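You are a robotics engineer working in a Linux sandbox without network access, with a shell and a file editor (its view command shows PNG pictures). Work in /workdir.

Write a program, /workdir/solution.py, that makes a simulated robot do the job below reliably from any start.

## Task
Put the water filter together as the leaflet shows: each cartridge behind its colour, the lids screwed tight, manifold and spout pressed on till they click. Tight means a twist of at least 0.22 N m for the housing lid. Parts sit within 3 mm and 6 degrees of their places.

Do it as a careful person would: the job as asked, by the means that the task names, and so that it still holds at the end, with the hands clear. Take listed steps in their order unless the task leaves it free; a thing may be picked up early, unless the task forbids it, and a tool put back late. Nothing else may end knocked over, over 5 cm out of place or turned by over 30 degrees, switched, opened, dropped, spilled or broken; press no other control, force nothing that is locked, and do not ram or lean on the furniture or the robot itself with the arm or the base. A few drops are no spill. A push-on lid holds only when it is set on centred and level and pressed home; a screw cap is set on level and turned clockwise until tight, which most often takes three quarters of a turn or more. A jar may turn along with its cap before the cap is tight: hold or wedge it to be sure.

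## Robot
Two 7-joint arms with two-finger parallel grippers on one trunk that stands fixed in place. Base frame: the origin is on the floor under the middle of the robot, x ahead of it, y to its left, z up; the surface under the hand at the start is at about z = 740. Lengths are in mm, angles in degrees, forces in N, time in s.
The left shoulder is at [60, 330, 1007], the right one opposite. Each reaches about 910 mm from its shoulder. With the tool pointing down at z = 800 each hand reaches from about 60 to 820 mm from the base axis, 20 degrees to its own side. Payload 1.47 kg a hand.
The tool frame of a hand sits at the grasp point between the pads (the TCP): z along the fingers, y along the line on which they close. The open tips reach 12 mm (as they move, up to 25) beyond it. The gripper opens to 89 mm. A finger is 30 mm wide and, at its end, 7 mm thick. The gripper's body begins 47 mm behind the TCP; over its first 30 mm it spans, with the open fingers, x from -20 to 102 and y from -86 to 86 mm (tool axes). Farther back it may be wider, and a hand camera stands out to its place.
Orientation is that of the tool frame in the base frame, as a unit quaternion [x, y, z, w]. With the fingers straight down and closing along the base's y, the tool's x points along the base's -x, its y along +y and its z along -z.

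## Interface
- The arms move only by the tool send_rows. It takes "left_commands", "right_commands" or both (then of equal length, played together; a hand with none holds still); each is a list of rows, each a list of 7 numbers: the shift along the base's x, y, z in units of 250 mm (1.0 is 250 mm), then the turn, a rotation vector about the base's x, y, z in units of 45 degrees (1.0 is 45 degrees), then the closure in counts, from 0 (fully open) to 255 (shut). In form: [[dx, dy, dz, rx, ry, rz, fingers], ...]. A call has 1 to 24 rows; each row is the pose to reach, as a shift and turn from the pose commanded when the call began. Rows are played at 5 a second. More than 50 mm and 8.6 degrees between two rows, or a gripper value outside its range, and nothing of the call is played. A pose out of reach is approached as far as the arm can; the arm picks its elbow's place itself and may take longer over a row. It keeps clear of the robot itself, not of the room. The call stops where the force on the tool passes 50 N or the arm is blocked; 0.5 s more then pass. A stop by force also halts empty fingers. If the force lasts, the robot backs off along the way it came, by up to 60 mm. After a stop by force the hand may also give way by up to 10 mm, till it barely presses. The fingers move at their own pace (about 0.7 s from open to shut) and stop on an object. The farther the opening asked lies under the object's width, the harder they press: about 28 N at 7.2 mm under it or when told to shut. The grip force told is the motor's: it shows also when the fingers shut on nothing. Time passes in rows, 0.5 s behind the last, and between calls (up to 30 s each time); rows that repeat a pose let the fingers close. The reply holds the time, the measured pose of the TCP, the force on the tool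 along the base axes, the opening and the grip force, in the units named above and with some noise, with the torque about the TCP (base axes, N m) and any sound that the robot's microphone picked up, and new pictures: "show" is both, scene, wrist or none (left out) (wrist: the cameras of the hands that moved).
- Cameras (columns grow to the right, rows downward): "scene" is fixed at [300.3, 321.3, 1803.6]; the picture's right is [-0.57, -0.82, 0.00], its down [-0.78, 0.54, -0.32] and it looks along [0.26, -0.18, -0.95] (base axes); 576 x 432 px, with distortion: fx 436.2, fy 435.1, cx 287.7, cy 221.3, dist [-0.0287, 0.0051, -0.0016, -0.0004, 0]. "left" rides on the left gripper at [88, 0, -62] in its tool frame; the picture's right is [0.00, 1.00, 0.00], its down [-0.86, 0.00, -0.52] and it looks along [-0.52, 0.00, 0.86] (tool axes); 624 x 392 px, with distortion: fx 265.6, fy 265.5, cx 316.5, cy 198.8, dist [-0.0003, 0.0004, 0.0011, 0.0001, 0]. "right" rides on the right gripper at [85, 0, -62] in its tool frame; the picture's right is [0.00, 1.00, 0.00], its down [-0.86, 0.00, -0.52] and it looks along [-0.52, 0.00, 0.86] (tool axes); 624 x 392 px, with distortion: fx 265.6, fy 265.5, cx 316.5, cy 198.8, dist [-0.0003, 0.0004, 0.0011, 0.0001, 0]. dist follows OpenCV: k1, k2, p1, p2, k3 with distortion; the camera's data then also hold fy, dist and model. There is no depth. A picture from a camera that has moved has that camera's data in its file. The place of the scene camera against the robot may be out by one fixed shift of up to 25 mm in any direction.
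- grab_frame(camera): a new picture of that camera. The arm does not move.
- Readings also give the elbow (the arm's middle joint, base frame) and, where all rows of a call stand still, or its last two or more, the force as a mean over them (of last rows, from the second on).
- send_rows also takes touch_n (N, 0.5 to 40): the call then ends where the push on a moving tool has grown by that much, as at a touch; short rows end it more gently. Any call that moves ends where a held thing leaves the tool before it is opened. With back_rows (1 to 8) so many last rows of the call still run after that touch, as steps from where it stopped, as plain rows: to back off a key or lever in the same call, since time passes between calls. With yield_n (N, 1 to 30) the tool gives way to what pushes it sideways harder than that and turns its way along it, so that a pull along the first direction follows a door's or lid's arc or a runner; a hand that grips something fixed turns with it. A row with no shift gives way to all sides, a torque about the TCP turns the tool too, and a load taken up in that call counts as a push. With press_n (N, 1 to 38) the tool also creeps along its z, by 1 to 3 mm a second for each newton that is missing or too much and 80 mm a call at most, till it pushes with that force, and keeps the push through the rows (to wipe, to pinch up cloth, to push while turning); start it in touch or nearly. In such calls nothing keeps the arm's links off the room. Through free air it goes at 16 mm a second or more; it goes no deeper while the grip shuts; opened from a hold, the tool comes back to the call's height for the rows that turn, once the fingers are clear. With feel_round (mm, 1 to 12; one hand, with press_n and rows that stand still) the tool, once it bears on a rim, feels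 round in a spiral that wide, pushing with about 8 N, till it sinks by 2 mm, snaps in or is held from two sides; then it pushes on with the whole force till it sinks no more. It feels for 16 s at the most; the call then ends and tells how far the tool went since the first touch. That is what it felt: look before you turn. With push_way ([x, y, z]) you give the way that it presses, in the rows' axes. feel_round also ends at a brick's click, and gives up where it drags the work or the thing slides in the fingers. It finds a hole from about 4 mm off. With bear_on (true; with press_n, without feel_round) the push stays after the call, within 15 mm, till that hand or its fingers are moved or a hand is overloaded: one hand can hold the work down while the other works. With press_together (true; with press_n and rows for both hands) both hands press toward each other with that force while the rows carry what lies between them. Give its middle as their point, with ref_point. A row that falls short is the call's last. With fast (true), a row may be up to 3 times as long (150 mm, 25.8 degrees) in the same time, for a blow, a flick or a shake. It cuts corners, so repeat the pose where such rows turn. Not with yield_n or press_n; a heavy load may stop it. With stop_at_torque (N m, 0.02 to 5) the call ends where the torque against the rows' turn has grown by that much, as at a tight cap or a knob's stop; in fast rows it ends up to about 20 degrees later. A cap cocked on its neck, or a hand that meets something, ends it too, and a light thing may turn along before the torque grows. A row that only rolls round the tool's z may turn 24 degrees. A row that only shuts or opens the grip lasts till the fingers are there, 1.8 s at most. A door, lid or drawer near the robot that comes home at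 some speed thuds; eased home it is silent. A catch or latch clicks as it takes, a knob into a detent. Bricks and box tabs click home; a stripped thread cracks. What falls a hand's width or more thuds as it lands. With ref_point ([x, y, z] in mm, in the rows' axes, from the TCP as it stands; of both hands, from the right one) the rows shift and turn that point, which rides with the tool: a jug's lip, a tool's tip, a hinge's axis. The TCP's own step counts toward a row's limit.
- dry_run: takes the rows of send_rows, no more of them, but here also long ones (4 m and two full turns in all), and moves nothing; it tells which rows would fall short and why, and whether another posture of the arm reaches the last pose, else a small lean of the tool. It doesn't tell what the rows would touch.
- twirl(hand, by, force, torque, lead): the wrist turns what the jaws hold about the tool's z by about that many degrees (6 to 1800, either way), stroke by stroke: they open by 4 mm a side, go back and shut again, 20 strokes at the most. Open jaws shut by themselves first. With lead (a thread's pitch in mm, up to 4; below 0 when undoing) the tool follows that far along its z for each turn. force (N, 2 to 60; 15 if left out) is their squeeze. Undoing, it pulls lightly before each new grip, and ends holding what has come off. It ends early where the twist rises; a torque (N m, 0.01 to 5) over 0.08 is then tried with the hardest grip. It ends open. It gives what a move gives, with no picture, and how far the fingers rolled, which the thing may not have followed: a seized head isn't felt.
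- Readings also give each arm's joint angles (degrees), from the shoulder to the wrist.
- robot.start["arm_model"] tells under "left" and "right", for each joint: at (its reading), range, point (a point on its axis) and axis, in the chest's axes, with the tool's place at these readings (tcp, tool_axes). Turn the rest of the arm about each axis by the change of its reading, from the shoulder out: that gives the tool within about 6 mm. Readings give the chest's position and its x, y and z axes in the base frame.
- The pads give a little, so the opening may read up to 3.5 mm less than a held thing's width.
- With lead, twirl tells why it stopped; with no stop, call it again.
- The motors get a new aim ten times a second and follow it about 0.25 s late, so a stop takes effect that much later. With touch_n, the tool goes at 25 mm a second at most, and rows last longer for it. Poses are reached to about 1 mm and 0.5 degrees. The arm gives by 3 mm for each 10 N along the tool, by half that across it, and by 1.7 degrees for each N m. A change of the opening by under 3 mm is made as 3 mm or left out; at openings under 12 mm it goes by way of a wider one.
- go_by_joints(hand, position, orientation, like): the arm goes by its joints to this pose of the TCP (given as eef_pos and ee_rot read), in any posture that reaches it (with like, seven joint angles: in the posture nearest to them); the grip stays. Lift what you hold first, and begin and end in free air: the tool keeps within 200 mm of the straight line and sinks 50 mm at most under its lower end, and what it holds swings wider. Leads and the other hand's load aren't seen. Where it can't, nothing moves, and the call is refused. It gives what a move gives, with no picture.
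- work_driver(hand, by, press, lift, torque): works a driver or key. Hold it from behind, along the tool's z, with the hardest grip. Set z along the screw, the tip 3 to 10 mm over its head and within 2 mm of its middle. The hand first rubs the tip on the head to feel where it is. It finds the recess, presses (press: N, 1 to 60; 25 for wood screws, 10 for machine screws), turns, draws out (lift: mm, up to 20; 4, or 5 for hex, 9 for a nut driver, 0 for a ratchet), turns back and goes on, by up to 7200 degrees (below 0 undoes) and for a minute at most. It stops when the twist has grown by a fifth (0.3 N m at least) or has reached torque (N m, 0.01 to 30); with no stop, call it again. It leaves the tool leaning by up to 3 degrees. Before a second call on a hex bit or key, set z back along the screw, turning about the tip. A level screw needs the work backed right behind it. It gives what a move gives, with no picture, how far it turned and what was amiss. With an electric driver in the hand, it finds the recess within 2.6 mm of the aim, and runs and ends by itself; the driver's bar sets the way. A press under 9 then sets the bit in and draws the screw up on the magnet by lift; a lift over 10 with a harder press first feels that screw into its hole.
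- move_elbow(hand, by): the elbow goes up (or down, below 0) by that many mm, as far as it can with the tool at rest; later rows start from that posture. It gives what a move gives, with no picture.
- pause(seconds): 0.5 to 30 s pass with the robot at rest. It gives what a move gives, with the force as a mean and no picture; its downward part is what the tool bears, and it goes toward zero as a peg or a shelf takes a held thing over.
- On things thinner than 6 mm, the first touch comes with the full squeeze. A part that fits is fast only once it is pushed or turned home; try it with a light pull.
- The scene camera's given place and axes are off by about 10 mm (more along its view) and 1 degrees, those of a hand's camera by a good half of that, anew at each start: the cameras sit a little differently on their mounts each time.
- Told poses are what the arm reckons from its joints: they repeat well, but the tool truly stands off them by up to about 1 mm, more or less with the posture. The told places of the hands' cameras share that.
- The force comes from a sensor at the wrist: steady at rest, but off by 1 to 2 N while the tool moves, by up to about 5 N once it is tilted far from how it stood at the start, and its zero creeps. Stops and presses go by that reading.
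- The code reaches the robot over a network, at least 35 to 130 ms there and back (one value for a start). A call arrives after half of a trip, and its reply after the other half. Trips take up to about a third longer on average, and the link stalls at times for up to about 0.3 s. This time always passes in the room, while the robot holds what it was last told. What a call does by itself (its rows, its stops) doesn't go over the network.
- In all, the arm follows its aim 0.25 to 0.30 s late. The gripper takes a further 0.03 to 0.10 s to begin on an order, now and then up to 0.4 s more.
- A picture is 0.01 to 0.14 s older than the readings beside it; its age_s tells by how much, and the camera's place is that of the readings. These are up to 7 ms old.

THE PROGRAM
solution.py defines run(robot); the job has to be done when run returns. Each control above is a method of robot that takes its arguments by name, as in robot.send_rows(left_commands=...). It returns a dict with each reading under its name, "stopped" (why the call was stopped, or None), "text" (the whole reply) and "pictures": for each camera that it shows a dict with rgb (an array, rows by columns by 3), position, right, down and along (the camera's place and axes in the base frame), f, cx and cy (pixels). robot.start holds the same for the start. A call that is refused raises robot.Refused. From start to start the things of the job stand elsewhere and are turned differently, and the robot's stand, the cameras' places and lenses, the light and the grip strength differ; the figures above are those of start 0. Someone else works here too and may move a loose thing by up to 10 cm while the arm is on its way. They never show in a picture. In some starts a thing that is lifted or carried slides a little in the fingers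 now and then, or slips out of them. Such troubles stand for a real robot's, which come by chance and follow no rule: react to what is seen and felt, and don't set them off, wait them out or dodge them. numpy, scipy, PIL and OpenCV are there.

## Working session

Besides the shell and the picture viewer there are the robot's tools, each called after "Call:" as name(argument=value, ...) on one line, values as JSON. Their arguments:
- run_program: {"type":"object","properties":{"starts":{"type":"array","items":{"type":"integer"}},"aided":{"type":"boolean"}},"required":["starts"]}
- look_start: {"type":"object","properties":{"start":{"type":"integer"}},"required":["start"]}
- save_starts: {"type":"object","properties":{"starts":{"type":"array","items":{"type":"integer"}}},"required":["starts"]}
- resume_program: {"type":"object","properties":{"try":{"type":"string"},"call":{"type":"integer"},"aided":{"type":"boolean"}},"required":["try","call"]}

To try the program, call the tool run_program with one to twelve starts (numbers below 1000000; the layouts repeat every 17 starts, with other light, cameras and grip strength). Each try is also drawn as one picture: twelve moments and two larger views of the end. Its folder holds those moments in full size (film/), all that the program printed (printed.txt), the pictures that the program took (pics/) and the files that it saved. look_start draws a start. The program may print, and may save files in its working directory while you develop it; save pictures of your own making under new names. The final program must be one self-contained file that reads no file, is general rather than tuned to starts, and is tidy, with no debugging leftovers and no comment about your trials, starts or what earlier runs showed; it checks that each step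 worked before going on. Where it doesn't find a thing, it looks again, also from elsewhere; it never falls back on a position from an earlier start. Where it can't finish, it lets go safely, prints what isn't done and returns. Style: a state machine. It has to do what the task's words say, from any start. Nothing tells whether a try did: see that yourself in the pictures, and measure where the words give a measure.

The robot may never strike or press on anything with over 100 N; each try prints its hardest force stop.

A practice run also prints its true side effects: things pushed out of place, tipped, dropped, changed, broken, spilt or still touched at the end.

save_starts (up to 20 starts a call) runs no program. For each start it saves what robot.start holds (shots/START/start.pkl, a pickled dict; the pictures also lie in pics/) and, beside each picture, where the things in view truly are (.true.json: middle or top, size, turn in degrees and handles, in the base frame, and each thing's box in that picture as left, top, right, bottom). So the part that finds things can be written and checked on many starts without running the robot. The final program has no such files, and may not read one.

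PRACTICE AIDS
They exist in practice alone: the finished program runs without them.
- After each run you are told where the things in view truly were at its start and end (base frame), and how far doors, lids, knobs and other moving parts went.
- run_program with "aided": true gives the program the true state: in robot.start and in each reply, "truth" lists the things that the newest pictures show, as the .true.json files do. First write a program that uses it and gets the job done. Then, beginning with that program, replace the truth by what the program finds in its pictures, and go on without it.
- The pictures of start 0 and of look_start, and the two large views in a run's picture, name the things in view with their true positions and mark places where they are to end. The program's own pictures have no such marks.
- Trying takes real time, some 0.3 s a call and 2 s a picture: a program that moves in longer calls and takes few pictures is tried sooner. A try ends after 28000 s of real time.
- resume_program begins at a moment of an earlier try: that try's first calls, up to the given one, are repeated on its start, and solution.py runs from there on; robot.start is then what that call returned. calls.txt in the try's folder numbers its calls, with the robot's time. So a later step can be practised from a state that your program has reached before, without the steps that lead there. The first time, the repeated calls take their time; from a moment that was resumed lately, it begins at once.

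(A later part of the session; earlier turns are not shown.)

```bash
cd /workdir && sed -n 1,440p src/f_job.py
```

```text
from src.e_plan import *  # dev


# ---------------------------------------------------------------------------------------------
# The job
# ---------------------------------------------------------------------------------------------

LOOKOUTS = {'left': ((430, 330), (520, 520), (430, 110), (600, 330), (360, 560), (600, 100)),
            'right': ((480, -130), (400, -330), (450, 60), (600, -280))}
CLOSE_LOOKS = ((90, TWISTS[0]), (90, 110), (130, 210), (170, 300))
MEETING_HEIGHT, HAND_OVER_GAPE = 945.0, 45
LID_TORQUE = 0.32
MOST_SETBACKS = 16
ASIDES = 1.3 * np.array([0 * X, 0 * X, X, -X, Y, -Y, X + Y, -X - Y, X - Y, Y - X])


class Step:
    """One part to be put at one place of the base."""

    def __init__(self, part, x, spin=0.0):
        self.part, self.x, self.spin = part, x, spin
        self.setbacks, self.fast, self.done = 0, False, False

    def __str__(self):
        return self.part.name + (f' on housing {SLOTS.index(self.x) + 1}' if self.x in SLOTS else '')

    def place(self, base, height, spin=0.0):
        return base @ Pose([self.x, AXIS_Y, height], turn(Z * (self.spin + spin)))


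class Job:
    """A state machine: each state is a method that returns the next one."""

    def __init__(self, robot):
        readings = dict(robot.start)
        self.left, self.right = Arm(robot, 'left', readings), Arm(robot, 'right', readings)
        self.arm, self.parked = self.left, set()
        self.cartridges = [Cartridge(colour) for colour in ('white', 'black', 'orange')]
        self.ring, self.lid, self.manifold, self.spout = Ring(), Lid(), Manifold(), Spout()
        self.steps = ([Step(cartridge, x) for cartridge, x in zip(self.cartridges, SLOTS)]
                      + [Step(part, x) for part in (self.ring, self.lid) for x in SLOTS]
                      + [Step(self.manifold, RISER_X - 115), Step(self.spout, RISER_X, -90)])
        self.step = self.steps[0]
        self.bases = {}             # the base's pose as each arm sees it
        self.leaflet = None         # where the room that is left to the leaflet begins
        self.trays = {}             # the trays' poses, by the arm on whose side they stand
        self.loose = {step.part: [] for step in self.steps}
        self.views = []             # the latest pictures of the part to be picked
        self.chosen = None          # that part's pose
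        self.held = None            # its pose in the tool while it is in the fingers
        self.shunned = []           # grips that have failed on it
        self.misses = 0             # how often it has met a rim since it was picked
        self.lost_at = None         # where it was last, if it has gone astray

    def run(self):
        setbacks = (self.recover, self.drag, self.put_down, self.lift_off, self.level_ring, self.regrip)
        state = self.survey
        while state != self.finish:
            self.step.setbacks += state in setbacks
            try:
                state = state() if self.step.setbacks < MOST_SETBACKS else self.finish
            except Trouble as trouble:
                print(f'{self.step}: {trouble}')
                state = self.recover
        self.finish()

    # ----- what is known of the table -----

    @property
    def part(self):
        return self.step.part

    @property
    def base(self):
        return self.bases.get(self.arm) or next(iter(self.bases.values()))

    @property
    def pads(self):
        """The place in the tool about which a held part may tip."""
        return Pose(Z * (tip_length(self.part.width) - 6))

    def furniture(self):
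        """Obstacles other than the loose parts."""
        blocks = base_blocks(self.base)
        for arm, tray in self.trays.items():
            blocks += tray_blocks(tray, rails=arm is self.left)
        for step in self.steps:
            if step.done:
                blocks += part_blocks(step.part, step.place(self.base, step.part.home))
        return blocks

    def obstacles(self, but=None):
        blocks = self.furniture() + leaflet_blocks(self.leaflet)
        for part, poses in self.loose.items():
            for pose in poses:
                if pose is not but:
                    blocks += part_blocks(part, pose)
        return blocks

    def grounded(self, part, pose):
        """A fitted pose, set right on what carries the part."""
        if part is not self.ring:
            height = ground(self.furniture(), pose.p[None])[0]
            stands = part is not self.spout and pose.tilt < part.most_tilt and abs(height - pose.p[2]) < 10
            return pose.at_height(height) if stands else pose
        if pose.tilt < 3.5:
            pose = Pose(pose.p)
        wall = pose @ spots(circle([0, 0, 0], part.radius, 64))
        above = np.min(wall[:, 2] - 2.5 - ground(self.furniture(), wall, 0.5))
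        return pose + Z * -np.clip(above, -3, 3)

    def area(self, middle, radius):
        """A square of the table, short of the leaflet, as a function that gives a grid of any step."""
        def grid(step):
            points = level_grid(np.array([middle[0], middle[1], 0.0]), radius, step).reshape(-1, 3)
            x, y, _ = (self.leaflet.inverse() @ points).T
            return points[(y < np.where(np.abs(x) < 215, 0, 200)) & (y > -440) & (np.abs(x) < 660)]
        return grid

    def screens(self):
        """The corners of the tall things that may hide a fallen part."""
        housings = [self.base @ spots(*(circle([x, AXIS_Y, z], 25, 8) for z in (60, NECK_TOP))) for x in SLOTS]
        return housings + [step.place(self.base, step.part.home) @ step.part.skin for step in self.steps if step.done]

    def note(self, part, views, middle, radius, fallen=False, hints=()):
        """Looks for a part in some pictures, and keeps what is found in place of older sightings."""
        area = self.area(middle, radius)
        for view, screen in itertools.product(views, self.screens() if fallen else ()):
            view.hide(view.camera.inverse() @ screen)
        guesses = self.holder_poses(fallen) if part is self.spout else part.search(views, area)
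        found = part.locate(views, guesses)
        for aspect in part.fallen_aspects() if fallen else ():
            found += [pose for pose in aspect.locate(views, [*hints, *aspect.search(views, area)])
                      if all(part.gap(pose, other) > 30 for other in found)]
            del found[1 + sum(step.part is part for step in self.steps):]
        found = [self.grounded(part, pose) for pose in found]
        self.loose[part] = found + [pose for pose in self.loose[part]
                                    if all(part.gap(pose, new) > 30 for new in found)]
        return found

    def holder_poses(self, fallen):
        """How the spout may stand in its holder, into which it may also have fallen back."""
        if self.right not in self.trays:
            return []
        turns = itertools.product((0, 12), range(0, 360, 10)) if fallen else [(0, 0)]
        return [self.trays[self.right] @ self.spout.holder @ Pose(Z * z, turn(Z * yaw)) for z, yaw in turns]

    def note_tray(self, views):
        """Finds the tray on the working arm's side of the base."""
        tray = Tray()
        middle = self.base @ [-310 * self.arm.side, 0, 0]
        for pose in tray.locate(views, tray.search(views, self.area(middle, 170)))[:1]:
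            quarters = round((bearing(self.base.R[:, 0]) - bearing(pose.R[:, 0])) / 90)
            self.trays[self.arm] = pose @ Pose(R=turn(Z * 90 * quarters))

    # ----- getting about -----

    def check_hold(self):
        if self.held and self.arm.opening < 2:
            self.held, self.lost_at = None, self.arm.pose @ self.held @ self.part.centre
            raise Trouble('it slipped out of the fingers')

    def arrive(self, unstopped, goal):
        self.check_hold()
        if not unstopped or norm(self.arm.pose.p - goal.p) > 12:
            raise Trouble('the arm did not get through')

    def go(self, goal):
        self.arrive(self.arm.go(goal), goal)

    def hand_points(self):
        """Points all over the hand and what it holds, in the tool frame."""
        if not self.held:
            return gripper_points(round(self.arm.width))
        return np.vstack([gripper_points(round(self.part.width)), self.held @ self.part.skin])

    @property
    def droop(self):
        """How far the free end of a load may sag when it is held well off its middle."""
        return max(0, abs((self.held @ self.part.centre)[0]) - 40)

    def clear_heights(self, tools):
        """For each tool pose, the least height at which the hand and its load are over all that is near."""
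        if not self.bases:
            return np.full(len(tools), 1000.0)
        blocks, points = self.obstacles(), self.hand_points()
        margin, gap = (22, 14 + self.droop) if self.held else (35, 25)
        return np.array([tool.p[2] + gap + np.max(ground(blocks, tool @ points, margin) - (tool @ points)[:, 2])
                         for tool in tools])

    def travel(self, goal):
        """Goes to a pose over whatever stands in the way; a load is carried no higher than need be."""
        arm, stride = self.arm, 30 if self.held else 40
        line = [arm.within_reach(tool) for tool in arm.way_to(goal, stride)]
        heights = self.clear_heights(line)
        if self.held:
            heights = np.maximum(heights, min(line[0].p[2], goal.p[2]))
        else:
            heights = np.maximum(heights.max(), [tool.p[2] for tool in line])
        heights = np.minimum(np.maximum.accumulate(heights), np.maximum.accumulate(heights[::-1])[::-1])
        way = [arm.pose]

        def add(tool):
            count = math.ceil(max(norm(tool.p - way[-1].p) / 45, 1))
            way.extend(Pose(p, tool.R) for p in np.linspace(way[-1].p, tool.p, count + 1)[1:])

        for k, (tool, next_tool) in enumerate(itertools.pairwise(line)):
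            height = max(heights[k], heights[k + 1]) if self.held else heights[k]
            if abs(height - way[-1].p[2]) > 8 and (self.held or k == 0):
                add(arm.within_reach(tool.at_height(height)))
                add(way[-1])
            add(arm.within_reach(next_tool.at_height(height if self.held else heights[k + 1])))
        if norm(way[-1].p - goal.p) > 8:
            add(way[-1])
        add(goal)
        self.arrive(arm.follow(way), goal)

    def approach(self, goal):
        """Comes down on a pose by feel, with the fingers narrowed where there is little room."""
        if room(self.obstacles(), goal @ self.hand_points()) < 10:
            self.arm.set_width(min(self.arm.width, self.part.gape))
        self.travel(self.over(goal.at_height(max(goal.p[2], TABLE + 125))))
        self.arrive(self.arm.go(goal, 5, touch_n=8), goal)

    def hover(self, point, twist=TWISTS[0]):
        return self.arm.within_reach(Pose(point, attitude(self.arm.yaw_for(twist, np.array(point)))))

    def other(self, arm):
        return self.right if arm is self.left else self.left

    def out_of_the_way(self):
        return self.hover([330, 500 * self.arm.side, LOOKOUT_HEIGHT], 60)

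    def park(self, arm):
        if arm not in self.parked:
            self.arm = arm
            self.travel(self.out_of_the_way())
            self.parked.add(arm)

    def use(self, arm):
        """Makes an arm the working one, with the other out of its way."""
        self.park(self.other(arm))
        self.parked.discard(arm)
        self.arm = arm
        self.unwind()

    def unwind(self):
        """Gives a wound-up arm its usual posture back, in free air."""
        if self.arm.wound:
            with contextlib.suppress(Trouble):
                self.travel(self.arm.home)
            if self.arm.pose.p[2] > TABLE + 220:
                self.arm.unwind()

    def nearest_arm(self, point):
        return self.left if point[1] > 0 else self.right

    def look_out(self, place):
        self.arm.width = FULLY_OPEN
        self.travel(self.hover([*place, LOOKOUT_HEIGHT]))
        return look(self.arm)

    def facing_labels(self, point):
        """The yaw at which the camera stands most nearly on the side of the labels."""
        twist = wrap(self.arm.side * (bearing(self.base.R[:, 1]) - self.arm.azimuth(point)))
        return self.arm.yaw_for(max(twist, TWISTS[0] + 2), point)

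    def over(self, tool):
        """A pose raised, if need be, till the hand is clear of everything."""
        return self.arm.within_reach(tool.at_height(max(tool.p[2], *self.clear_heights([tool]))))

    def note_base(self, view):
        """Measures the base anew, by the parts that the next one is set on or else by the labels."""
        below = {self.manifold: self.lid, self.spout: self.manifold}.get(self.part)
        feet = [step.place(Pose(), below.home).p for step in self.steps if step.part is below]

        def supports(eye):
            return np.vstack([below.outline(eye - foot) + np.r_[foot, 0, 0, 0] for foot in feet])

        def attempts():
            if feet:
                yield self.base, supports, below.signal
            yield self.base, label_outline, 'rgb'
            for guess in spot_base(view, self.base.p, 250):
                yield guess, label_outline, 'rgb'

        for guess, outline, signal in attempts():
            base, quality = refine(guess, (4, 4, 0, 0, 0, 1), outline, [view], signal=signal)
            if quality > 0.6:
                motion = base @ self.base.inverse()
                self.bases = {arm: motion @ pose for arm, pose in self.bases.items()}
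                return True
        return False

    def look_at_base(self):
        """Takes a picture in which the base is measured: from here, or else from before its labels."""
        for aside in (None, 0, -110, 110):
            if aside is not None:
                point = self.base @ [22 + aside, -135 if self.part is self.manifold else -50, 200]
                yaw = yaw_and_lean(self.arm.pose.R)[0] if self.part is self.manifold else self.facing_labels(point)
                self.travel(self.over(Pose(point, attitude(yaw))))
            view = look(self.arm)
            if self.note_base(view):
                return view
        raise Trouble('the base is not to be seen')

    # ----- planning -----

    def placing_tool(self, arm, held, height):
        """The handiest tool pose that holds the part over its place, or None."""
        options, facing = [], bearing(self.bases[arm].R[:, 1])
        lean = norm(swing(held.R[:, 2], -Z))
        if lean > MOST_LEAN + 2 or held.inverse().p[2] < self.part.lowest_grip:
            return None
        for spin in range(0, 360, 10) if self.part.round else (0,):
            tool = self.step.place(self.bases[arm], height, spin) @ held.inverse()
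            if in_range(arm, tool):
                cost = abs(wrap(yaw_and_lean(tool.R)[0] - facing)) + 3 * max(0, 15 - arm.spare_reach(tool))
                options.append((cost, spin, tool))
        points = gripper_points(self.part.gape)
        points = points[points[:, 2] < -20]
        for _, _, tool in sorted(options):
            if lean < 20 or room(self.obstacles(), (tool + Z * (self.part.seat - height)) @ points) > 8:
                return tool
        return None

    def plan_grip(self, arm, pose):
        """The best grip on the part for an arm, as (cost, tool pose); None if there is none."""
        part = self.part
        if part is self.lid and arm.spare_reach(Pose(self.step.place(self.base, 150).p, DOWN)) < 0:
            return None
        blocks = np.array(self.obstacles(but=pose))
        gaps = side_gaps(blocks, pose.p[None])[0]
        blocks = blocks[gaps <= max(170 if pose.tilt < 40 else 400, gaps.min())]
        points = gripper_points(part.gape)
        options = []
        for tool, cost in part.grips(pose, arm, blocks):
            if in_range(arm, tool) and arm.spare_reach(tool + Z * part.lift) >= 0:
                cost += 0.02 * arm.twist(tool) + 0.2 * max(0, 25 - arm.spare_reach(tool))
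                failures = sum(norm(tool.p - old.p) < 12 and abs(tool.R[:, 1] @ old.R[:, 1]) > 0.8
                               for old in self.shunned)
                if failures < 3 or part is self.spout:
                    options.append((cost + 25 * failures, len(options), tool))
        best = None
        for cost, _, tool in sorted(options):
            if best and cost >= best[0]:
                break
            gap = room(blocks, tool @ points)
            cost += 2 * max(0, 10 - gap)
            if gap > part.clearance:
                if part is not self.ring and not self.placing_tool(arm, tool.inverse() @ pose, part.entry + 12):
                    cost += 100
                best = (cost, tool) if not best or cost < best[0] else best
        return best

    # ----- states -----

    def survey(self):
        """Finds the base, calibrates both hand cameras on it and sees what lies around it."""
        views = []
        for arm, parts in ((self.right, (self.lid, self.manifold, self.spout)),
                           (self.left, (*self.cartridges, self.ring))):
            self.use(arm)
            if arm not in self.bases:
                self.bases[arm] = self.calibrate()
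            views += [self.look_out((self.base @ [-x * arm.side, y, 0])[:2]) for x, y in ((260, -170), (430, -110))]
            self.leaflet = Leaflet.centred(self.leaflet, views)
            self.note_tray(views[-2:])
            for view, part in itertools.product(views[-2:], parts):
                self.note(part, [view], self.base @ [-250 * arm.side, 0, 0], 380)
        return self.next_step

    def calibrate(self):
        arm = self.arm
        rough = list(self.bases.values())
        for place in sorted(LOOKOUTS[arm.name], key=lambda place: abs(place[1] - 100)):
            rough = rough or spot_base(self.look_out(place), [550, place[1]], 400)
        if not rough:
            raise Trouble('the base is not to be seen')
        point, ahead = rough[0] @ [22, LABEL_Y, 200], bearing(rough[0].R[:, 1])
        front = arm.yaw_for(max(wrap(arm.side * (ahead - arm.azimuth(point))), TWISTS[0]), point)
        views = []
        for yaw, rise, lean in ((front, 80, 0), (front, -5, 22), (front, 0, 0),
                                (ahead + 90 * arm.side, 0, 0), (ahead + 275 * arm.side, 0, 0)):
            tool = Pose(point + Z * rise - heading(yaw) * (25 + 2.5 * lean), attitude(yaw, -lean * heading(yaw + 90)))
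            self.go(arm.within_reach(tool))
            views.append(look(arm))
        base, quality = calibrate(arm, views, rough[0])
        if quality < 0.45:
            raise Trouble('the camera could not be calibrated')
        behind = (base @ (np.arange(110, 300, 3)[:, None] * Y)) * [1, 1, 0]
        leaflet = Leaflet()
        found = leaflet.locate(views, leaflet.search(views, lambda _: behind))
        self.leaflet = found[0] if found else self.leaflet or base @ Pose(160 * Y)
        return base

    def next_step(self):
        for step in self.steps:
            if not step.done:
                self.step, self.shunned = step, []
                return self.find
        return self.finish

    def find(self):
        """Chooses a part and an arm for it, and looks at the part from close by."""
        likeliest = self.loose[self.part][:sum(step.part is self.part and not step.done for step in self.steps)]
        plans = [(plan[0] + 0.05 * norm(pose.p - arm.shoulder), k, arm, pose) for k, (arm, pose) in
                 enumerate(itertools.product((self.left, self.right), likeliest))
                 if (plan := self.plan_grip(arm, pose))]
        if plans:
            _, _, arm, pose = min(plans)
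        elif likeliest:
            pose = likeliest[0]
            arm = self.nearest_arm(pose.p)
        else:
            return self.sweep
        self.use(arm)
        arm.width, part = FULLY_OPEN, self.part
        self.loose[part].remove(pose)
        self.views = []
        upright = part.aspect(pose) is part
        for k, tool in enumerate(self.close_looks(pose), 1):
            self.travel(self.over(tool))
            self.views.append(look(arm))
            last = k == len(CLOSE_LOOKS)
            if last or upright and k >= part.looks:
                for new in self.note(part, self.views, pose @ part.centre, 140, fallen=last, hints=[pose]):
                    if part.gap(new, pose) < 30:
                        self.chosen = new
                        return self.find if upright and part.aspect(new) is not part else self.pick
        raise Trouble('it is not where it was seen')

    def close_looks(self, pose):
        """Tool poses from which to see the part; a fallen one is seen from both ends and both sides."""
        arm, part = self.arm, self.part
        top = np.array([*(pose @ part.centre)[:2], max(block[6] for block in part_blocks(part, pose))])
        if part.aspect(pose) is part:
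            return [self.hover(top + Z * rise, twist + 7 * (self.step.setbacks % 4)) for rise, twist in CLOSE_LOOKS]
        first = arm.twist(Pose(top, attitude(bearing(pose.R[:, 2])))) % 90
        return [self.hover(top + Z * 110 - 70 * heading(arm.yaw_for(twist, top)), twist)
```

```bash
cd /workdir && sed -n 441,870p src/f_job.py
```

```text
                for twist in np.clip(first + 90 * np.arange(4), *TWISTS)]

    def seek(self):
        """Looks from all round for a part that has gone astray."""
        point, self.lost_at = self.lost_at, None
        if norm((point - self.step.place(self.base, 0).p)[:2]) < 45 and self.sight_in_place():
            return self.check
        self.use(self.nearest_arm(point))
        self.arm.width = FULLY_OPEN
        views = []
        for twist in (30, 120, 210, 300):
            self.travel(self.over(self.hover([*point[:2], 980], twist)))
            views.append(look(self.arm))
        self.note(self.part, views, point, 250, fallen=True)
        return self.find

    def sweep(self):
        """Looks all over the table for the part."""
        first = self.left if self.part in (*self.cartridges, self.ring) else self.right
        for arm in (first, self.other(first)):
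            self.use(arm)
            views = []
            for x, y in LOOKOUTS[arm.name]:
                views.append(self.look_out((x - 25 * (self.step.setbacks % 3), y)))
                self.note(self.part, views[-1:], [x + 120, y], 380)
            self.note_tray(views)
            self.note(self.part, views, [600, 300 * arm.side], 420, fallen=True)
            if self.loose[self.part]:
                return self.find
        self.step.setbacks += 3
        raise Trouble('it is nowhere to be seen')

    def pick(self):
        """Grips the chosen part, after a last look from just above, and lifts it."""
        arm, part, pose = self.arm, self.part, self.chosen
        plan = self.plan_grip(arm, pose)
        if not plan:
            return self.drag
        tool, aspect = plan[1], part.aspect(pose)
        self.approach(self.above(tool, pose))
        view = look(arm)
        if aspect.refine(pose, [view], (1, 1, 1, 1, 1, 1))[1] < 0.85 * aspect.good_fit:
            raise Trouble('it is not where it was seen')
        grip = pose.inverse() @ tool
        pose = self.grounded(part, aspect.refine(pose, self.views + [view])[0])
        tool = pose @ grip if part is not self.ring and aspect is part else Pose((pose @ grip).p, tool.R)
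        self.shunned.append(tool)
        unloaded = self.grasp(tool, pose)
        self.misses, arm.clicked, start = 0, False, arm.pose
        for rise, stride in ((8, 3), (30, 4), (part.lift, 40)):
            arm.go(start + Z * rise, stride)
            if (unloaded - arm.force)[2] > 3.5:
                arm.go(start, 4)
                self.let_go()
                raise Trouble('something came up with it')
        self.loose[part].remove(self.chosen)
        self.check_hold()
        return self.align

    def drag(self):
        """Draws a part that is too hemmed in to be gripped toward free room, under the tips of the shut fingers."""
        arm, part, pose = self.arm, self.part, self.chosen
        blocks, skin, hand = np.array(self.obstacles(but=pose)), pose @ part.skin, gripper_points(0)
        skin[:, 2] = max(skin[:, 2].min(), TABLE) + 8

        def worth(way):
            spare = arm.spare_reach(Pose(pose.p + way, DOWN))
            return (sum(room(blocks, skin + way * share) for share in (0.2, 0.5, 0.8))
                    + min(0, spare - 30) / 2 + 3 * min(0, spare + 90))

        way = max((50 * heading(angle) for angle in range(0, 360, 15)), key=worth)
        outward = arm.azimuth(pose.p)
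        leans = [0 * X] + [lean * heading(outward + 30 + 60 * k) for lean in (20, 40, MOST_LEAN) for k in range(6)]
        end = box_corners([-15, -7, tip_length(0)], [15, 7, tip_length(0)])
        options = []
        for spot, yaw, lean in itertools.product(part.handles(pose, unit(way)), range(0, 360, 30), leans):
            tool = Pose(R=attitude(outward + yaw, lean))
            corners = tool @ end
            tool += spot - corners[corners[:, 2] < corners[:, 2].min() + 1].mean(0)
            if in_range(arm, tool + Z * 35) and in_range(arm, tool) and in_range(arm, tool + way):
                gap = min(room(blocks, tool @ hand), room(blocks, tool @ hand + way), 12)
                options.append((norm(lean) / 10 + norm(spot - pose @ part.centre) / 20 - gap, len(options), gap, tool))
        if not options or min(options)[2] < 2:
            raise Trouble('there is no way to grip it')
        tool = min(options)[3]
        arm.set_width(0)
        self.approach(tool + Z * 35)
        arm.lower(tool + Z * -8, 2.5)
        arm.go(arm.pose + way, 3, press_n=4, push_way=[0, 0, -1])
        arm.settle(arm.pose + Z * 35)
        self.loose[part].remove(pose)
        self.loose[part].insert(0, pose + way / 2)
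        return self.find

    def above(self, tool, pose):
        """A gripping pose, raised till the fingers are over the part."""
        top = max(block[6] for block in part_blocks(self.part, pose))
        return self.arm.within_reach(tool + Z * (top + 12 - np.min((tool @ gripper_points(self.part.gape))[:, 2])))

    def grasp(self, tool, pose):
        """Closes the fingers on the part; gives the force that the wrist felt before."""
        arm, part = self.arm, self.part
        arm.set_width(part.gape)
        arm.settle(self.above(tool, pose))
        unloaded = arm.force
        if part is self.ring:
            arm.settle(tool + tool.R[:, 2] * -9)
            missing = arm.lower(tool + tool.R[:, 2] * 1.5, 2, 1.2) - 1.5
        else:
            missing = arm.lower(tool, 3, 4)
        if missing > 2.5:
            raise Trouble('the fingers met something on their way down')
        arm.set_width(0)
        if not part.is_gripped(arm.opening):
            raise Trouble('the fingers did not close on it')
        self.held = part.centred(arm.pose.inverse() @ pose)
        return unloaded

    def measure_hold(self, view):
        """Sees how the part sits in the fingers; it is taken to have slid only where that fits clearly better."""
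        part, pads = self.part, self.pads
        camera = self.arm.camera.inverse()
        outline = part.held_outline if norm(swing(self.held.R[:, 2], -Z)) < 30 else part.fallen_outline

        def fitted(held, slack):
            def moved(x):
                return pads.nudged(x) @ pads.inverse() @ held
            x, quality = fit(lambda x, _: camera @ moved(x), slack, outline, [view], (8, 5, 3, 2), part.signal)
            return quality, moved(x)

        quality, held = fitted(self.held, part.slack)
        if quality < 0.8:
            for slide, angle in itertools.product(range(0, 21, 4), (0, -8, 8)):
                slid = pads.nudged(np.r_[-slide * self.held.R[:, 2], 0, angle, 0]) @ pads.inverse() @ self.held
                option = fitted(slid, np.maximum(part.slack, (1, 0, 3, 0, 5 if angle else 0, 0)))
                if option[0] - 0.12 - 0.01 * abs(angle) > quality:
                    quality, held = option[0] - 0.12 - 0.01 * abs(angle), option[1]
        if part is self.ring or norm(held.p - self.held.p) > 1.6:
            self.held = held
        return quality

    def align(self):
        """Brings the part just over its place, by a picture that shows both."""
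        arm, part = self.arm, self.part
        if part is self.ring and (self.measure_hold(look(arm)) < 0.3 or norm(swing(self.held.R[:, 2], -Z)) > 12):
            return self.put_down
        if part is self.manifold and norm(swing(self.held.R[:, 2], -Z)) > 60:
            return self.hand_over
        if not self.placing_tool(arm, self.held, part.entry + 14):
            return self.put_down
        tool = self.over_place()
        for _ in range(4):
            self.travel(tool + self.base.R @ part.lookout)
            view = self.look_at_base()
            if part is not self.spout:
                self.measure_hold(view)
            tool, last = self.over_place(), tool
            if norm(tool.p - last.p) < 4:
                break
        self.travel(tool + Z * part.lookout[2])
        arm.settle(tool + ASIDES[self.misses % len(ASIDES)] + Z * (part.lookout[2] - 4), self.held.p)
        self.check_hold()
        return self.set_on

    def offer(self):
        """Holds the manifold level between the arms, its top toward the other hand.

        Gives that hand's grip on it, with the camera on the far side, where the wrist has room to roll.
        """
        arm, part = self.arm, self.part
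        other_side = unit(Z - arm.side * Y)
        square = Pose(R=min((grip.R for grip, _ in part.bar_grips(-self.held.R[2])),
                            key=lambda R: norm(turn_vector(self.held.R @ R))))
        turns = [turn(X * -45 * arm.side) @ attitude(yaw) @ square.R.T for yaw in (0, 180)]
        pose = Pose(R=max(turns, key=lambda R: R[:, 2] @ other_side))
        pose += np.array([min(self.base.p[0], 560), 0, MEETING_HEIGHT]) - pose @ part.centre
        self.travel(pose @ self.held.inverse())
        pose = arm.pose @ self.held
        grips = [pose @ grip for grip, _ in part.bar_grips(other_side @ pose.R)]
        return max((tool for tool in grips if tool.R[0, 0] > 0), key=lambda tool: abs(tool.p[0] - arm.pose.p[0]))

    def hand_over(self):
        """Passes an overturned manifold to the other hand, which takes it a quarter turn nearer to its top."""
        giver, taker, part = self.arm, self.other(self.arm), self.part
        tool, back = self.offer(), Pose(-130 * Z)
        taker.unwind()
        taker.width = HAND_OVER_GAPE
        if taker.go(tool @ back) and taker.lower(tool, 4, 4) < 2.5:
            taker.set_width(0)
        taken = part.is_gripped(taker.opening)
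        if taken:
            self.held = part.centred(taker.pose.inverse() @ giver.pose @ self.held)
        keeper, self.arm = (taker, giver) if taken else (giver, taker)
        self.arm.set_width(HAND_OVER_GAPE)
        self.arm.go(self.arm.pose @ back)
        self.arm.go(self.out_of_the_way())
        self.arm, self.parked = keeper, {self.arm}
        self.check_hold()
        return self.hand_over if taken and norm(swing(self.held.R[:, 2], -Z)) > 60 else self.put_down

    def over_place(self):
        tool = self.placing_tool(self.arm, self.held, self.part.entry + 14)
        if not tool:
            raise Trouble('its place is out of reach')
        return tool

    def free_places(self):
        """Roomy places within easy reach, the best first."""
        blocks = np.array(self.obstacles())
        tall = blocks[blocks[:, 6] > TRAY_FLOOR]
        places = [tray @ [x, y, TRAY_FLOOR - TABLE] for tray in self.trays.values()
                  for x, y in itertools.product(range(-90, 91, 30), repeat=2)]
        places += [self.base @ [x, 115, 0] for x in range(-120, 121, 30)]

        def worth(place):
            return (min(side_gaps(tall, place[None]).min(), 70) - 0.02 * norm(place - self.arm.pose.p)
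                    + min(0, self.arm.spare_reach(Pose(place + Z * 60, DOWN)) - 30))

        return sorted(places, key=worth, reverse=True)[:40]

    def parking_tool(self):
        """A tool pose that stands the part on a free place, or else lays it there with its top toward the arm."""
        arm, part, blocks = self.arm, self.part, np.array(self.obstacles())
        skin, hand = self.held @ part.skin, gripper_points(part.gape)
        axis = DOWN @ self.held.R[:, 2]
        righting = swing(axis, Z)
        tilt = norm(righting)
        leans = sorted({min(tilt, MOST_LEAN), *range(-MOST_LEAN, MOST_LEAN + 1, 4)},
                       key=lambda lean: abs(tilt - lean) - 90 if abs(tilt - lean) < part.topples else
                       abs(tilt - lean - 90))
        places = self.free_places()
        for fall, lean in itertools.product((5, 25), leans):
            R = turn(unit(righting) * lean) @ DOWN
            lowest, lowest_of_hand = (skin @ R[2]).min(), (hand @ R[2]).min()
            for place in places if lowest < lowest_of_hand + fall else ():
                stands = abs(tilt - lean) < part.topples
                best_yaw = arm.yaw_for(90, place) if stands else arm.azimuth(place) + 180 - bearing(axis)
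                for yaw in sorted(range(-180, 180, 30), key=abs):
                    tool = Pose(R=turn(Z * (best_yaw + yaw)) @ R)
                    tool += place - (tool @ self.held @ part.centre) * [1, 1, 0] - Z * min(lowest, lowest_of_hand)
                    if in_range(arm, tool + Z * 30) and room(blocks, tool @ np.vstack([hand, skin])) > 8:
                        return tool
        raise Trouble('there is no place to put it down')

    def put_down(self):
        """Puts the part down on a free place, to grip it anew."""
        tool = self.parking_tool()
        self.travel(tool + Z * 22)
        self.arm.lower(tool + Z * -5, 2)
        self.check_hold()
        self.loose[self.part].insert(0, self.grounded(self.part, self.arm.pose @ self.held))
        self.let_go()
        self.shunned = []
        return self.find

    def let_go(self):
        self.arm.set_width(self.part.gape)
        self.held = None
        self.go(self.arm.within_reach(self.arm.pose + Z * 30))

    def height_held(self):
        """The height of the held part's foot above the table."""
        return (self.arm.pose @ self.held.p)[2] - TABLE

    def set_on(self):
        """Lowers the part onto its place by feel."""
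        arm, part = self.arm, self.part
        seat = arm.pose + Z * (part.seat - self.height_held())
        if part is self.ring:
            arm.lower(seat + Z * -2, 2, 1.5)
            self.check_hold()
            return self.release
        arm.lower(seat + Z * max(part.entry - part.seat - 10, -2), 3)
        self.check_hold()
        if part is self.spout and self.height_held() > part.seat + part.drop:
            return self.feel_in
        if self.height_held() < part.entry - 2.5:
            arm.lower(arm.pose.at_height(seat.p[2] - 2), 6, 4)
        self.check_hold()
        return self.lift_off if self.height_held() > part.seat + part.drop else self.fastening()

    def feel_in(self):
        """Feels for the spout's socket; where that is found tells how the spout has tipped in the fingers."""
        arm = self.arm
        rim = self.height_held()
        arm.stay(3, press_n=8, feel_round=6, push_way=[0, 0, -1])
        if self.height_held() < rim - 2:
            place = self.step.place(self.base, self.height_held())
            aside = (arm.pose.inverse() @ place.p - self.held.p)[0]
            if abs(aside) > 2:
                tipped = Pose(R=turn(Y * math.degrees(aside / (self.held.p[2] - self.pads.p[2]))))
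                self.held = self.pads @ tipped @ self.pads.inverse() @ self.held
                arm.go(Pose(arm.pose @ self.held.p, place.R) @ self.held.inverse(), 2)
        return self.press

    def fastening(self):
        return {self.lid: self.screw, self.manifold: self.press, self.spout: self.press}.get(self.part, self.release)

    def lift_off(self):
        """Lifts a part that has not gone home, to try again a little to the side, unless it is held there."""
        self.misses += 1
        free = self.arm.go(self.arm.pose + Z * (self.part.entry + 14 - self.height_held()), 3, touch_n=7)
        self.check_hold()
        if not free:
            return self.fastening()
        return self.align if self.misses < 5 else self.put_down

    def release(self):
        self.let_go()
        return self.check

    def screw(self):
        """Turns the lid till it is tight; one that is held askew is first gripped anew."""
        arm = self.arm
        if norm(yaw_and_lean(arm.pose.R)[1]) > 1.5 or norm(self.held.p[:2]) > 1.5:
            return self.release
        self.held = None
        reply = arm.command('twirl', hand=arm.name, by=1100, force=25, torque=LID_TORQUE, lead=3)
        self.step.fast = 'torque asked' in str(reply['stopped'])
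        return self.release

    def press(self):
        self.arm.press()
        self.check_hold()
        self.step.fast = self.arm.clicked
        return self.release if self.step.fast else self.lift_off

    def sight_in_place(self):
        """The part's pose on or just over its place, as seen from both sides; None if it is not there."""
        arm, part = self.arm, self.part
        arm.width = FULLY_OPEN
        point = self.step.place(self.base, part.home + max(part.height + 55, 100)).p
        tool = Pose(point, attitude(self.facing_labels(point)))
        near = np.array([-55, 100, 0] if part is self.ring else [0, 50, 0])
        for shift in (near, np.array([-25, 75, -10]), np.array([15, 30, -25])):
            views = []
            for side in (1, -1):
                self.travel(self.over(tool @ Pose(shift * [1, side, 1])))
                views.append(look(arm))
            self.note_base(views[-1])
            home = self.step.place(self.base, part.home)
            spread = (2, 2, 2, 2, 2, 0 if part.round else 2)
            pose, quality = max((refine(guess, spread, part.seated_outline, views, signal=part.signal)
                                 for guess in part.landings(home)), key=lambda fitted: fitted[1])
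            self.quality = quality  # dev
            if quality > 0.38 and agreement(views, part.mark[0], (pose @ part.mark[1])[None])[0] > 0.4:
                return pose
        return None

    def check(self):
        """Looks whether the part is home, and chooses the remedy if it is not."""
        part, step = self.part, self.step
        self.chosen = self.sight_in_place()
        home = step.place(self.base, part.home).p
        if not self.chosen:
            self.lost_at = home
            raise Trouble('it is not in its place')
        if self.chosen.p[2] > home[2] + 3.5 or self.chosen.tilt > 6:
            return self.level_ring if part is self.ring else self.regrip
        if not step.fast and self.fastening() != self.release:
            return self.regrip
        step.done = True
        return self.next_step

    def regrip(self):
        """Takes hold of a part that stands on its place but is not yet fast."""
        pose = Pose(self.chosen.p, self.step.place(self.base, 0).R)
        grips = [(cost + 0.02 * self.arm.twist(tool), k, tool)
                 for k, (tool, cost) in enumerate(self.part.top_grips(pose)) if in_range(self.arm, tool)]
        if not grips:
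            raise Trouble('there is no way to grip it')
        tool = min(grips)[2]
        self.approach(self.above(tool, pose))
        self.grasp(tool, pose)
        return self.lift_off if self.fastening() == self.release else self.fastening()

    def level_ring(self):
        """Levers a ring that hangs on the neck level by pressing its high side down and outward."""
        arm, ring = self.arm, self.chosen
        axis = self.step.place(self.base, NECK_TOP).p
        high = bearing(-ring.R[:, 2]) if ring.tilt > 6 else bearing(axis - ring.p)
        tools = [Pose(axis + Z * tip_length(41), attitude(high + angle)) for angle in (90, -90)]
        tool = min(tools, key=lambda tool: abs(arm.twist(tool) - 120))
        arm.set_width(41)
        self.travel(tool + Z * 28)
        arm.settle(tool + Z * 11)
        arm.lower(tool, 5, 1)
        arm.set_width(49)
        arm.lower(tool + Z * -12, 5, 1.5)
        self.go(tool + Z * 28)
        return self.check

    def recover(self):
        """Frees the hand, so that the step can be tried again."""
        if not self.held:
            self.arm.set_width(max(self.arm.width, self.part.gape))
        self.arm.go(self.arm.within_reach(self.arm.pose + Z * 40), 5, touch_n=8)
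        self.check_hold()
        self.unwind()
        if self.held:
            return self.put_down
        if len(self.bases) < 2:
            return self.survey
        return self.find if self.lost_at is None else self.seek

    def finish(self):
        """Sets down whatever is still held, takes the hands away and reports."""
        if self.held:
            with contextlib.suppress(Trouble):
                self.put_down()
        if self.held:
            with contextlib.suppress(Trouble):
                self.arm.lower(self.arm.pose.at_height(TABLE + 30), 3, 4)
                self.let_go()
        for arm in (self.arm, self.left, self.right):
            with contextlib.suppress(Trouble):
                self.park(arm)
        undone = [str(step) for step in self.steps if not step.done]
        print('Not done: ' + ', '.join(undone) if undone else 'The water filter is put together.')


def run(robot):
    Job(robot).run()
```

```bash
cd /workdir && cat src/d_parts.py | sed -n 1,330p
```

```text
from src.c_base import *  # dev


# ---------------------------------------------------------------------------------------------
# The loose things
# ---------------------------------------------------------------------------------------------

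TRAY_FLOOR, TRAY_RIM = TABLE + 6, TABLE + 16
MOST_LEAN = 56


def spots(*outlines):
    return np.vstack(outlines)[:, :3]


def resting(tip, height, axis=Y):
    """A way to rest: tipped about a level axis, with the origin at a height."""
    return Pose(Z * height, turn(axis * tip))


def end_for_end(length):
    return Pose(), Pose(Z * length, turn(X * 180))


def side_gaps(blocks, points):
    """The level distance of each point from each block."""
    x, y, yaw, half_length, half_width, radius, _ = np.transpose(blocks)
    dx, dy = points[:, :1] - x, points[:, 1:2] - y
    c, s = np.cos(np.radians(yaw)), np.sin(np.radians(yaw))
    return np.hypot(np.maximum(np.abs(dx * c + dy * s) - half_length, 0),
                    np.maximum(np.abs(dy * c - dx * s) - half_width, 0)) - radius


def ground(blocks, points, margin=0.0):
    """The height of whatever lies under each point."""
    return np.where(side_gaps(blocks, points) <= margin, np.array(blocks)[:, 6], TABLE).max(1)


def agreement(views, colour, points):
    """For each row of points, how far those of them that are in sight show a colour."""
    if colour.startswith('not '):
        return 1 - agreement(views, colour[4:], points)
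    sight, shown = 0, 0
    for view in views:
        at = view.project(points)
        clear = view.sample(view.clear, at)
        sight, shown = sight + clear.sum(1), shown + (clear * view.sample(view.maps[colour], at)).sum(1)
    return shown / np.maximum(sight, 0.6 * points.shape[1])


def right_way_up(pose, views, colour, height, mirrored, least_rise):
    """Whether a colour shows at a height on a thing's axis rather than at the like point of its other end."""
    votes = 0
    for view, (z, way) in itertools.product(views, ((height, 1), (mirrored, -1))):
        at = view.project(pose @ [Z * z])
        if way * unit(pose.inverse() @ view.camera.p - Z * z)[2] > least_rise and view.sample(view.clear, at)[0] > 0.5:
            votes += way * (view.sample(view.maps[colour], at)[0] - 0.4)
    return votes >= 0


class Thing:
    """What a thing looks like.

    rests: the ways in which it may lie. probes: the colours that points of it show, the first
    point being its anchor. spread: how far a fit may move it from where a search put it.
    twins: the poses, in its own frame, in which its outline is much the same.
    """
    grid_step, yaw_step = 3.0, 30
    signal = 'vivid'
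    spread = (4, 4, 4, 0, 0, 0)
    reaches = (5, 3, 2, 1.5)
    good_fit = 0.5
    most_guesses, most_alike = 8, 12
    centre = np.zeros(3)
    twins = (Pose(),)

    def gap(self, a, b):
        return norm(a @ self.centre - b @ self.centre)

    def differ(self, a, b):
        return norm((a.p - b.p)[:2]) > 15

    def search(self, views, area):
        """Poses in an area at which the colours fit this thing, the likeliest first."""
        grid = area(self.grid_step)
        (key, anchor), *probes = self.probes
        hits = []
        for rest in self.rests:
            rest = rest + (rest @ anchor[0]) * [-1, -1, 0]
            first = agreement(views, key, grid[:, None] + rest @ anchor)
            for yaw in range(0, 360, self.yaw_step):
                pose = Pose(R=turn(Z * yaw)) @ rest
                places, score = grid[first > 0.45], first[first > 0.45] ** 0.3
                for colour, points in probes:
                    if len(places):
                        score = score * agreement(views, colour, places[:, None] + pose @ points)
                        places, score = places[score > 0.35], score[score > 0.35]
                hits += [(score[k], pose + places[k]) for k in np.argsort(-score)[:100]]
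        best, crowd = [], collections.Counter()
        for _, pose in sorted(hits, key=lambda hit: -hit[0]):
            cell = tuple((pose @ self.centre)[:2] // 60)
            if crowd[cell] < self.most_alike and all(self.differ(pose, other) for other in best):
                best.append(pose)
                crowd[cell] += 1
            if len(best) == self.most_guesses:
                break
        return best

    def refine(self, pose, views, spread=None):
        return refine(pose, spread or self.spread, self.outline, views, reaches=self.reaches, signal=self.signal)

    def is_genuine(self, pose, views):
        return all(agreement(views, colour, (pose @ points)[None])[0] > 0.5 for colour, points in self.probes)

    def locate(self, views, guesses):
        """The guesses that are borne out, fitted, the best first."""
        fits = sorted((self.refine(pose, views) for pose in guesses), key=lambda fitted: -fitted[1])
        found = []
        for pose in [pose @ twin for pose, quality in fits if quality > self.good_fit for twin in self.twins]:
            if all(self.gap(pose, other) > 30 for other in found) and self.is_genuine(pose, views):
                found.append(pose)
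        return found


class Tray(Thing):
    rests = (resting(0, TABLE),)
    grid_step, yaw_step = 7.0, 4
    signal = 'tealness'
    spread = (5, 5, 0, 0, 0, 2)
    good_fit = 0.4

    def __init__(self):
        def square(half):
            edge = spots(line([-105, half, 10], [105, half, 10], 6))
            return np.vstack([edge @ turn(Z * angle) for angle in range(0, 360, 90)])
        self.probes = (('teal', [(-40, -40, 6)]), ('teal', square(124)), ('not teal', square(147)),
                       *(('not teal', side) for side in np.split(square(175), 4)))

    def outline(self, eye):
        parts = []
        for angle in range(0, 360, 90):
            out, along = heading(angle), heading(angle + 90)
            middle = out * 133.5 if eye @ out > 135 else out * 135.2 + Z * 15.5
            parts.append(line(middle - 120 * along, middle + 120 * along, 16))
        return np.vstack(parts)


class Leaflet(Thing):
    """Its origin is on the line of its foot, from where it leans back along y."""
    rests = (resting(0, TABLE),)
    yaw_step = 1
    spread = (4, 4, 0, 0, 0, 1)
    good_fit = 0.35
    foot = line(-170 * X, 170 * X, 40)
    probes = (('white', [(0, 2, 6)]), ('white', foot[:, :3] + (0, 2, 6)), ('not white', foot[:, :3] - 8 * Y))

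    def outline(self, eye):
        return self.foot

    @staticmethod
    def centred(pose, views):
        """Slides a pose along the foot till the white of the paper stops at both its ends."""
        shifts = np.arange(-120, 121, 2)[:, None, None] * X
        score = 0
        for view, side, gap in itertools.product(views, (1, -1), (3, 7, 11)):
            end = spots(line([210 * side, 4, 10], [210 * side, 29, 80])) + shifts
            inner, outer = (view.project(pose @ (end + way * gap * side * X)) for way in (-1, 1))
            step = view.sample(view.maps['white'], inner) - view.sample(view.maps['white'], outer)
            score += (step * view.sample(view.clear, inner) * view.sample(view.clear, outer)).sum(1)
        return pose @ Pose(shifts[score.argmax(), 0])


class Fallen(Thing):
    """How a part looks when it lies on its side or leans on something."""
    grid_step, yaw_step = 5.0, 12
    spread = (5, 5, 5, 6, 6, 6)
    reaches = (10, 6, 4, 2, 1.5)
    most_guesses = 150

    def __init__(self, part, attitudes, probes, **traits):
        self.outline, self.signal, self.probes = part.fallen_outline, part.signal, probes
        self.centre, self.gap = part.centre, part.gap
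        vars(self).update(traits)
        self.rests = [Pose(Z * (TABLE + rise - (part.skin @ R.T)[:, 2].min()), R)
                      for R in attitudes for rise in (0, 10, 30)]

    def differ(self, a, b):
        return np.abs(a.p - b.p).max() > 12 or a.R[:, 2] @ b.R[:, 2] < 0.92


class Part(Thing):
    """A part of the filter: how it is gripped and where it belongs.

    bulk: balls (x, y, z, radius) that fill it. round: whether any turn about its axis will do.
    looks: how many close pictures it takes to place it. most_tilt: beyond this it counts as fallen.
    Gripping. width: its width in the fingers, which come at it opened to `gape`, at one of the
    `spins` and `leans`, with `clearance` from its neighbours, and reach down to `tips_at`. waists:
    the heights at which it is gripped when it lies. lift: how far it is raised straight up.
    Carrying. slack: how it may shift in the fingers. lowest_grip: a hold below this height won't
    do to set it on. topples: the tilt from which it falls over when it is put down.
    Placing. lookout: from where, off its place, that place is measured. seat: its height above the
    table when it is set on, to within `drop`, which it comes to from `entry`. home: its height
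    when it is fast. mark: a probe that shows there.
    """
    spins = range(0, 360, 15)
    leans = (0, 8, -8, 16, -16, 24, -24, 32, -32)
    round, looks, most_tilt = True, 1, 5
    waists, topples, lowest_grip = (), 30, -math.inf
    drop, clearance = 2.1, 1.5
    lookout = (0, 0, 0)
    slack = (1.5, 1, 1, 0, 0, 0)

    def skin(self):
        """Points all over it."""
        ways = np.vstack([np.eye(3), -np.eye(3), box_corners([-1] * 3, [1] * 3) / math.sqrt(3)])
        return (self.bulk[:, None, :3] + self.bulk[:, None, 3:] * ways).reshape(-1, 3)

    @property
    def centre(self):
        return self.bulk[:, :3].mean(0)

    @property
    def height(self):
        return self.skin[:, 2].max()

    def aspect(self, pose):
        """What it looks like in a pose."""
        return self.fallen if pose.tilt > self.most_tilt else self

    def fallen_aspects(self):
        return [self.fallen]

    def grips(self, pose, arm, blocks):
        """Tool poses that grip it, each with a cost."""
        return self.side_grips(pose, blocks) if pose.tilt > 40 else self.top_grips(pose)

    def side_grips(self, pose, blocks):
        """Grips across the waist of a part that lies, leaning as far toward its top as need be to stand it up."""
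        axis = pose.R[:, 2]
        for waist, lean, side in itertools.product(self.waists, range(-MOST_LEAN, MOST_LEAN + 1, 8), (1, -1)):
            cost = 0.5 * abs(lean) + abs(waist - self.waists[0])
            waist = pose @ (Z * waist)
            across = side * unit(np.cross(Z, axis))
            up = turn(across * lean) @ Z
            tool = Pose(waist + up * (tip_length(self.width) - 8), np.c_[np.cross(up, across), across, -up])
            yield from self.off_the_ground(tool, cost + 0.6 * norm(swing(up, axis)), blocks, waist[2] - 5)

    def off_the_ground(self, tool, cost, blocks, limit):
        """A grip raised till the finger tips are free, provided that they still reach below a limit."""
        tips = tool @ np.vstack(gripper_pieces(self.gape)[0:4:3])
        rise = max(0, np.max(ground(blocks, tips, 2) + 1.5 - tips[:, 2]))
        if tips[:, 2].min() + rise < limit:
            yield tool + Z * rise, cost + rise

    def top_grips(self, pose):
        pad = tip_length(self.width) - 8
        for spin, lean in itertools.product(self.spins, self.leans):
            R = turn(Z * spin) @ turn(Y * lean) @ DOWN
            angle = math.radians(abs(lean))
            middle = Z * (self.tips_at + 8 * math.cos(angle) + 15 * math.sin(angle))
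            yield pose @ Pose(middle - pad * R[:, 2], R), abs(lean)

    def handles(self, pose, way):
        """Points on which to set a finger tip to draw it along a way."""
        tops = pose @ self.bulk[:, :3] + self.bulk[:, 3:] * unit(Z - 0.5 * way)
        return tops[::1 + len(tops) // 5]

    def is_gripped(self, opening):
        return abs(opening - self.width) < 3.5

    def centred(self, held):
        """Where it is in the tool once the fingers have drawn it between them."""
        return Pose(held.p * [1, 0, 1], turn(swing(held.R[:, 2], unit(held.R[:, 2] * [1, 0, 1]))) @ held.R)

    def landings(self, home):
        """Poses in which it may be found once it has been set on."""
        return [home, home + Z * (self.seat - self.home)]

    def held_outline(self, eye):
        return self.outline(eye)

    def seated_outline(self, eye):
        return self.outline(eye)

    def fallen_outline(self, eye):
        return self.outline(eye)


class Cartridge(Part):
    rests = (resting(0, TABLE + 3),)
    bulk = np.array([(0, 0, z, 18.5) for z in (18.5, 40, 60, 81.5)])
    good_fit = 0.7
    width, gape, tips_at, lift = 36.4, 50, 70, 120
    waists, topples, lowest_grip = (84, 55, 30, 12), 12, 75
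    entry, seat, home, drop = NECK_TOP, 45.0, 30.0, 10

    def __init__(self, colour):
        self.name, self.colour = f'{colour} cartridge', colour
        self.probes = (('hole', [(0, 0, 100)]), ('white', spots(circle(Z * 100, 12, 8))), (colour, self.side(0)))
        self.mark = self.probes[0]
        self.fallen = Fallen(self, [turn(Y * tip) for tip in range(20, 131, 10)],
                             ((colour, [(-18, 0, 50)]), (colour, self.side(180)),
                              ('not ' + colour, [(0, y, z) for y in (-30, 30) for z in (20, 50, 80)]),
                              ('white', [(-18, 0, 4), (-18, 0, 96)])),
                             is_genuine=self.is_genuine, good_fit=0.62, twins=end_for_end(100))

    @staticmethod
    def side(facing):
        return spots(*(circle(Z * z, 18, 3, facing, 45) for z in (30, 52, 75)))

    def is_genuine(self, pose, views):
        """Tells the colours apart by the body beside its own cap, and the top from the foot by its hole."""
        shades = []
        for view in views:
            facing = bearing(pose.inverse() @ view.camera.p)
            cap, body = (view.project(pose @ points) for points in
                         (spots(circle(Z * 96, 18, 5, facing, 40)), self.side(facing)))
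            if view.sample(view.clear, cap).min() > 0.5 and view.sample(view.clear, body).mean() > 0.6:
                shades.append(np.median(view.sample(view.rgb, body), 0) / np.median(view.sample(view.rgb, cap), 0))
        if not shades or not right_way_up(pose, views, 'hole', 100, 0, 0.18):
            return False
        red, green, blue = np.median(shades, 0)
        return self.colour == ('orange' if red > 1.5 * blue else 'white' if green > 0.73 else 'black')

    def seated_outline(self, eye):
        return np.vstack([circle(Z * 100, 18, 24, bearing(eye) + 180, 105), circle(Z * 100.7, 4.7, 12)])

    def outline(self, eye):
        return np.vstack([self.seated_outline(eye), flanks(Z * 10, 17.85, 75, eye)])
```

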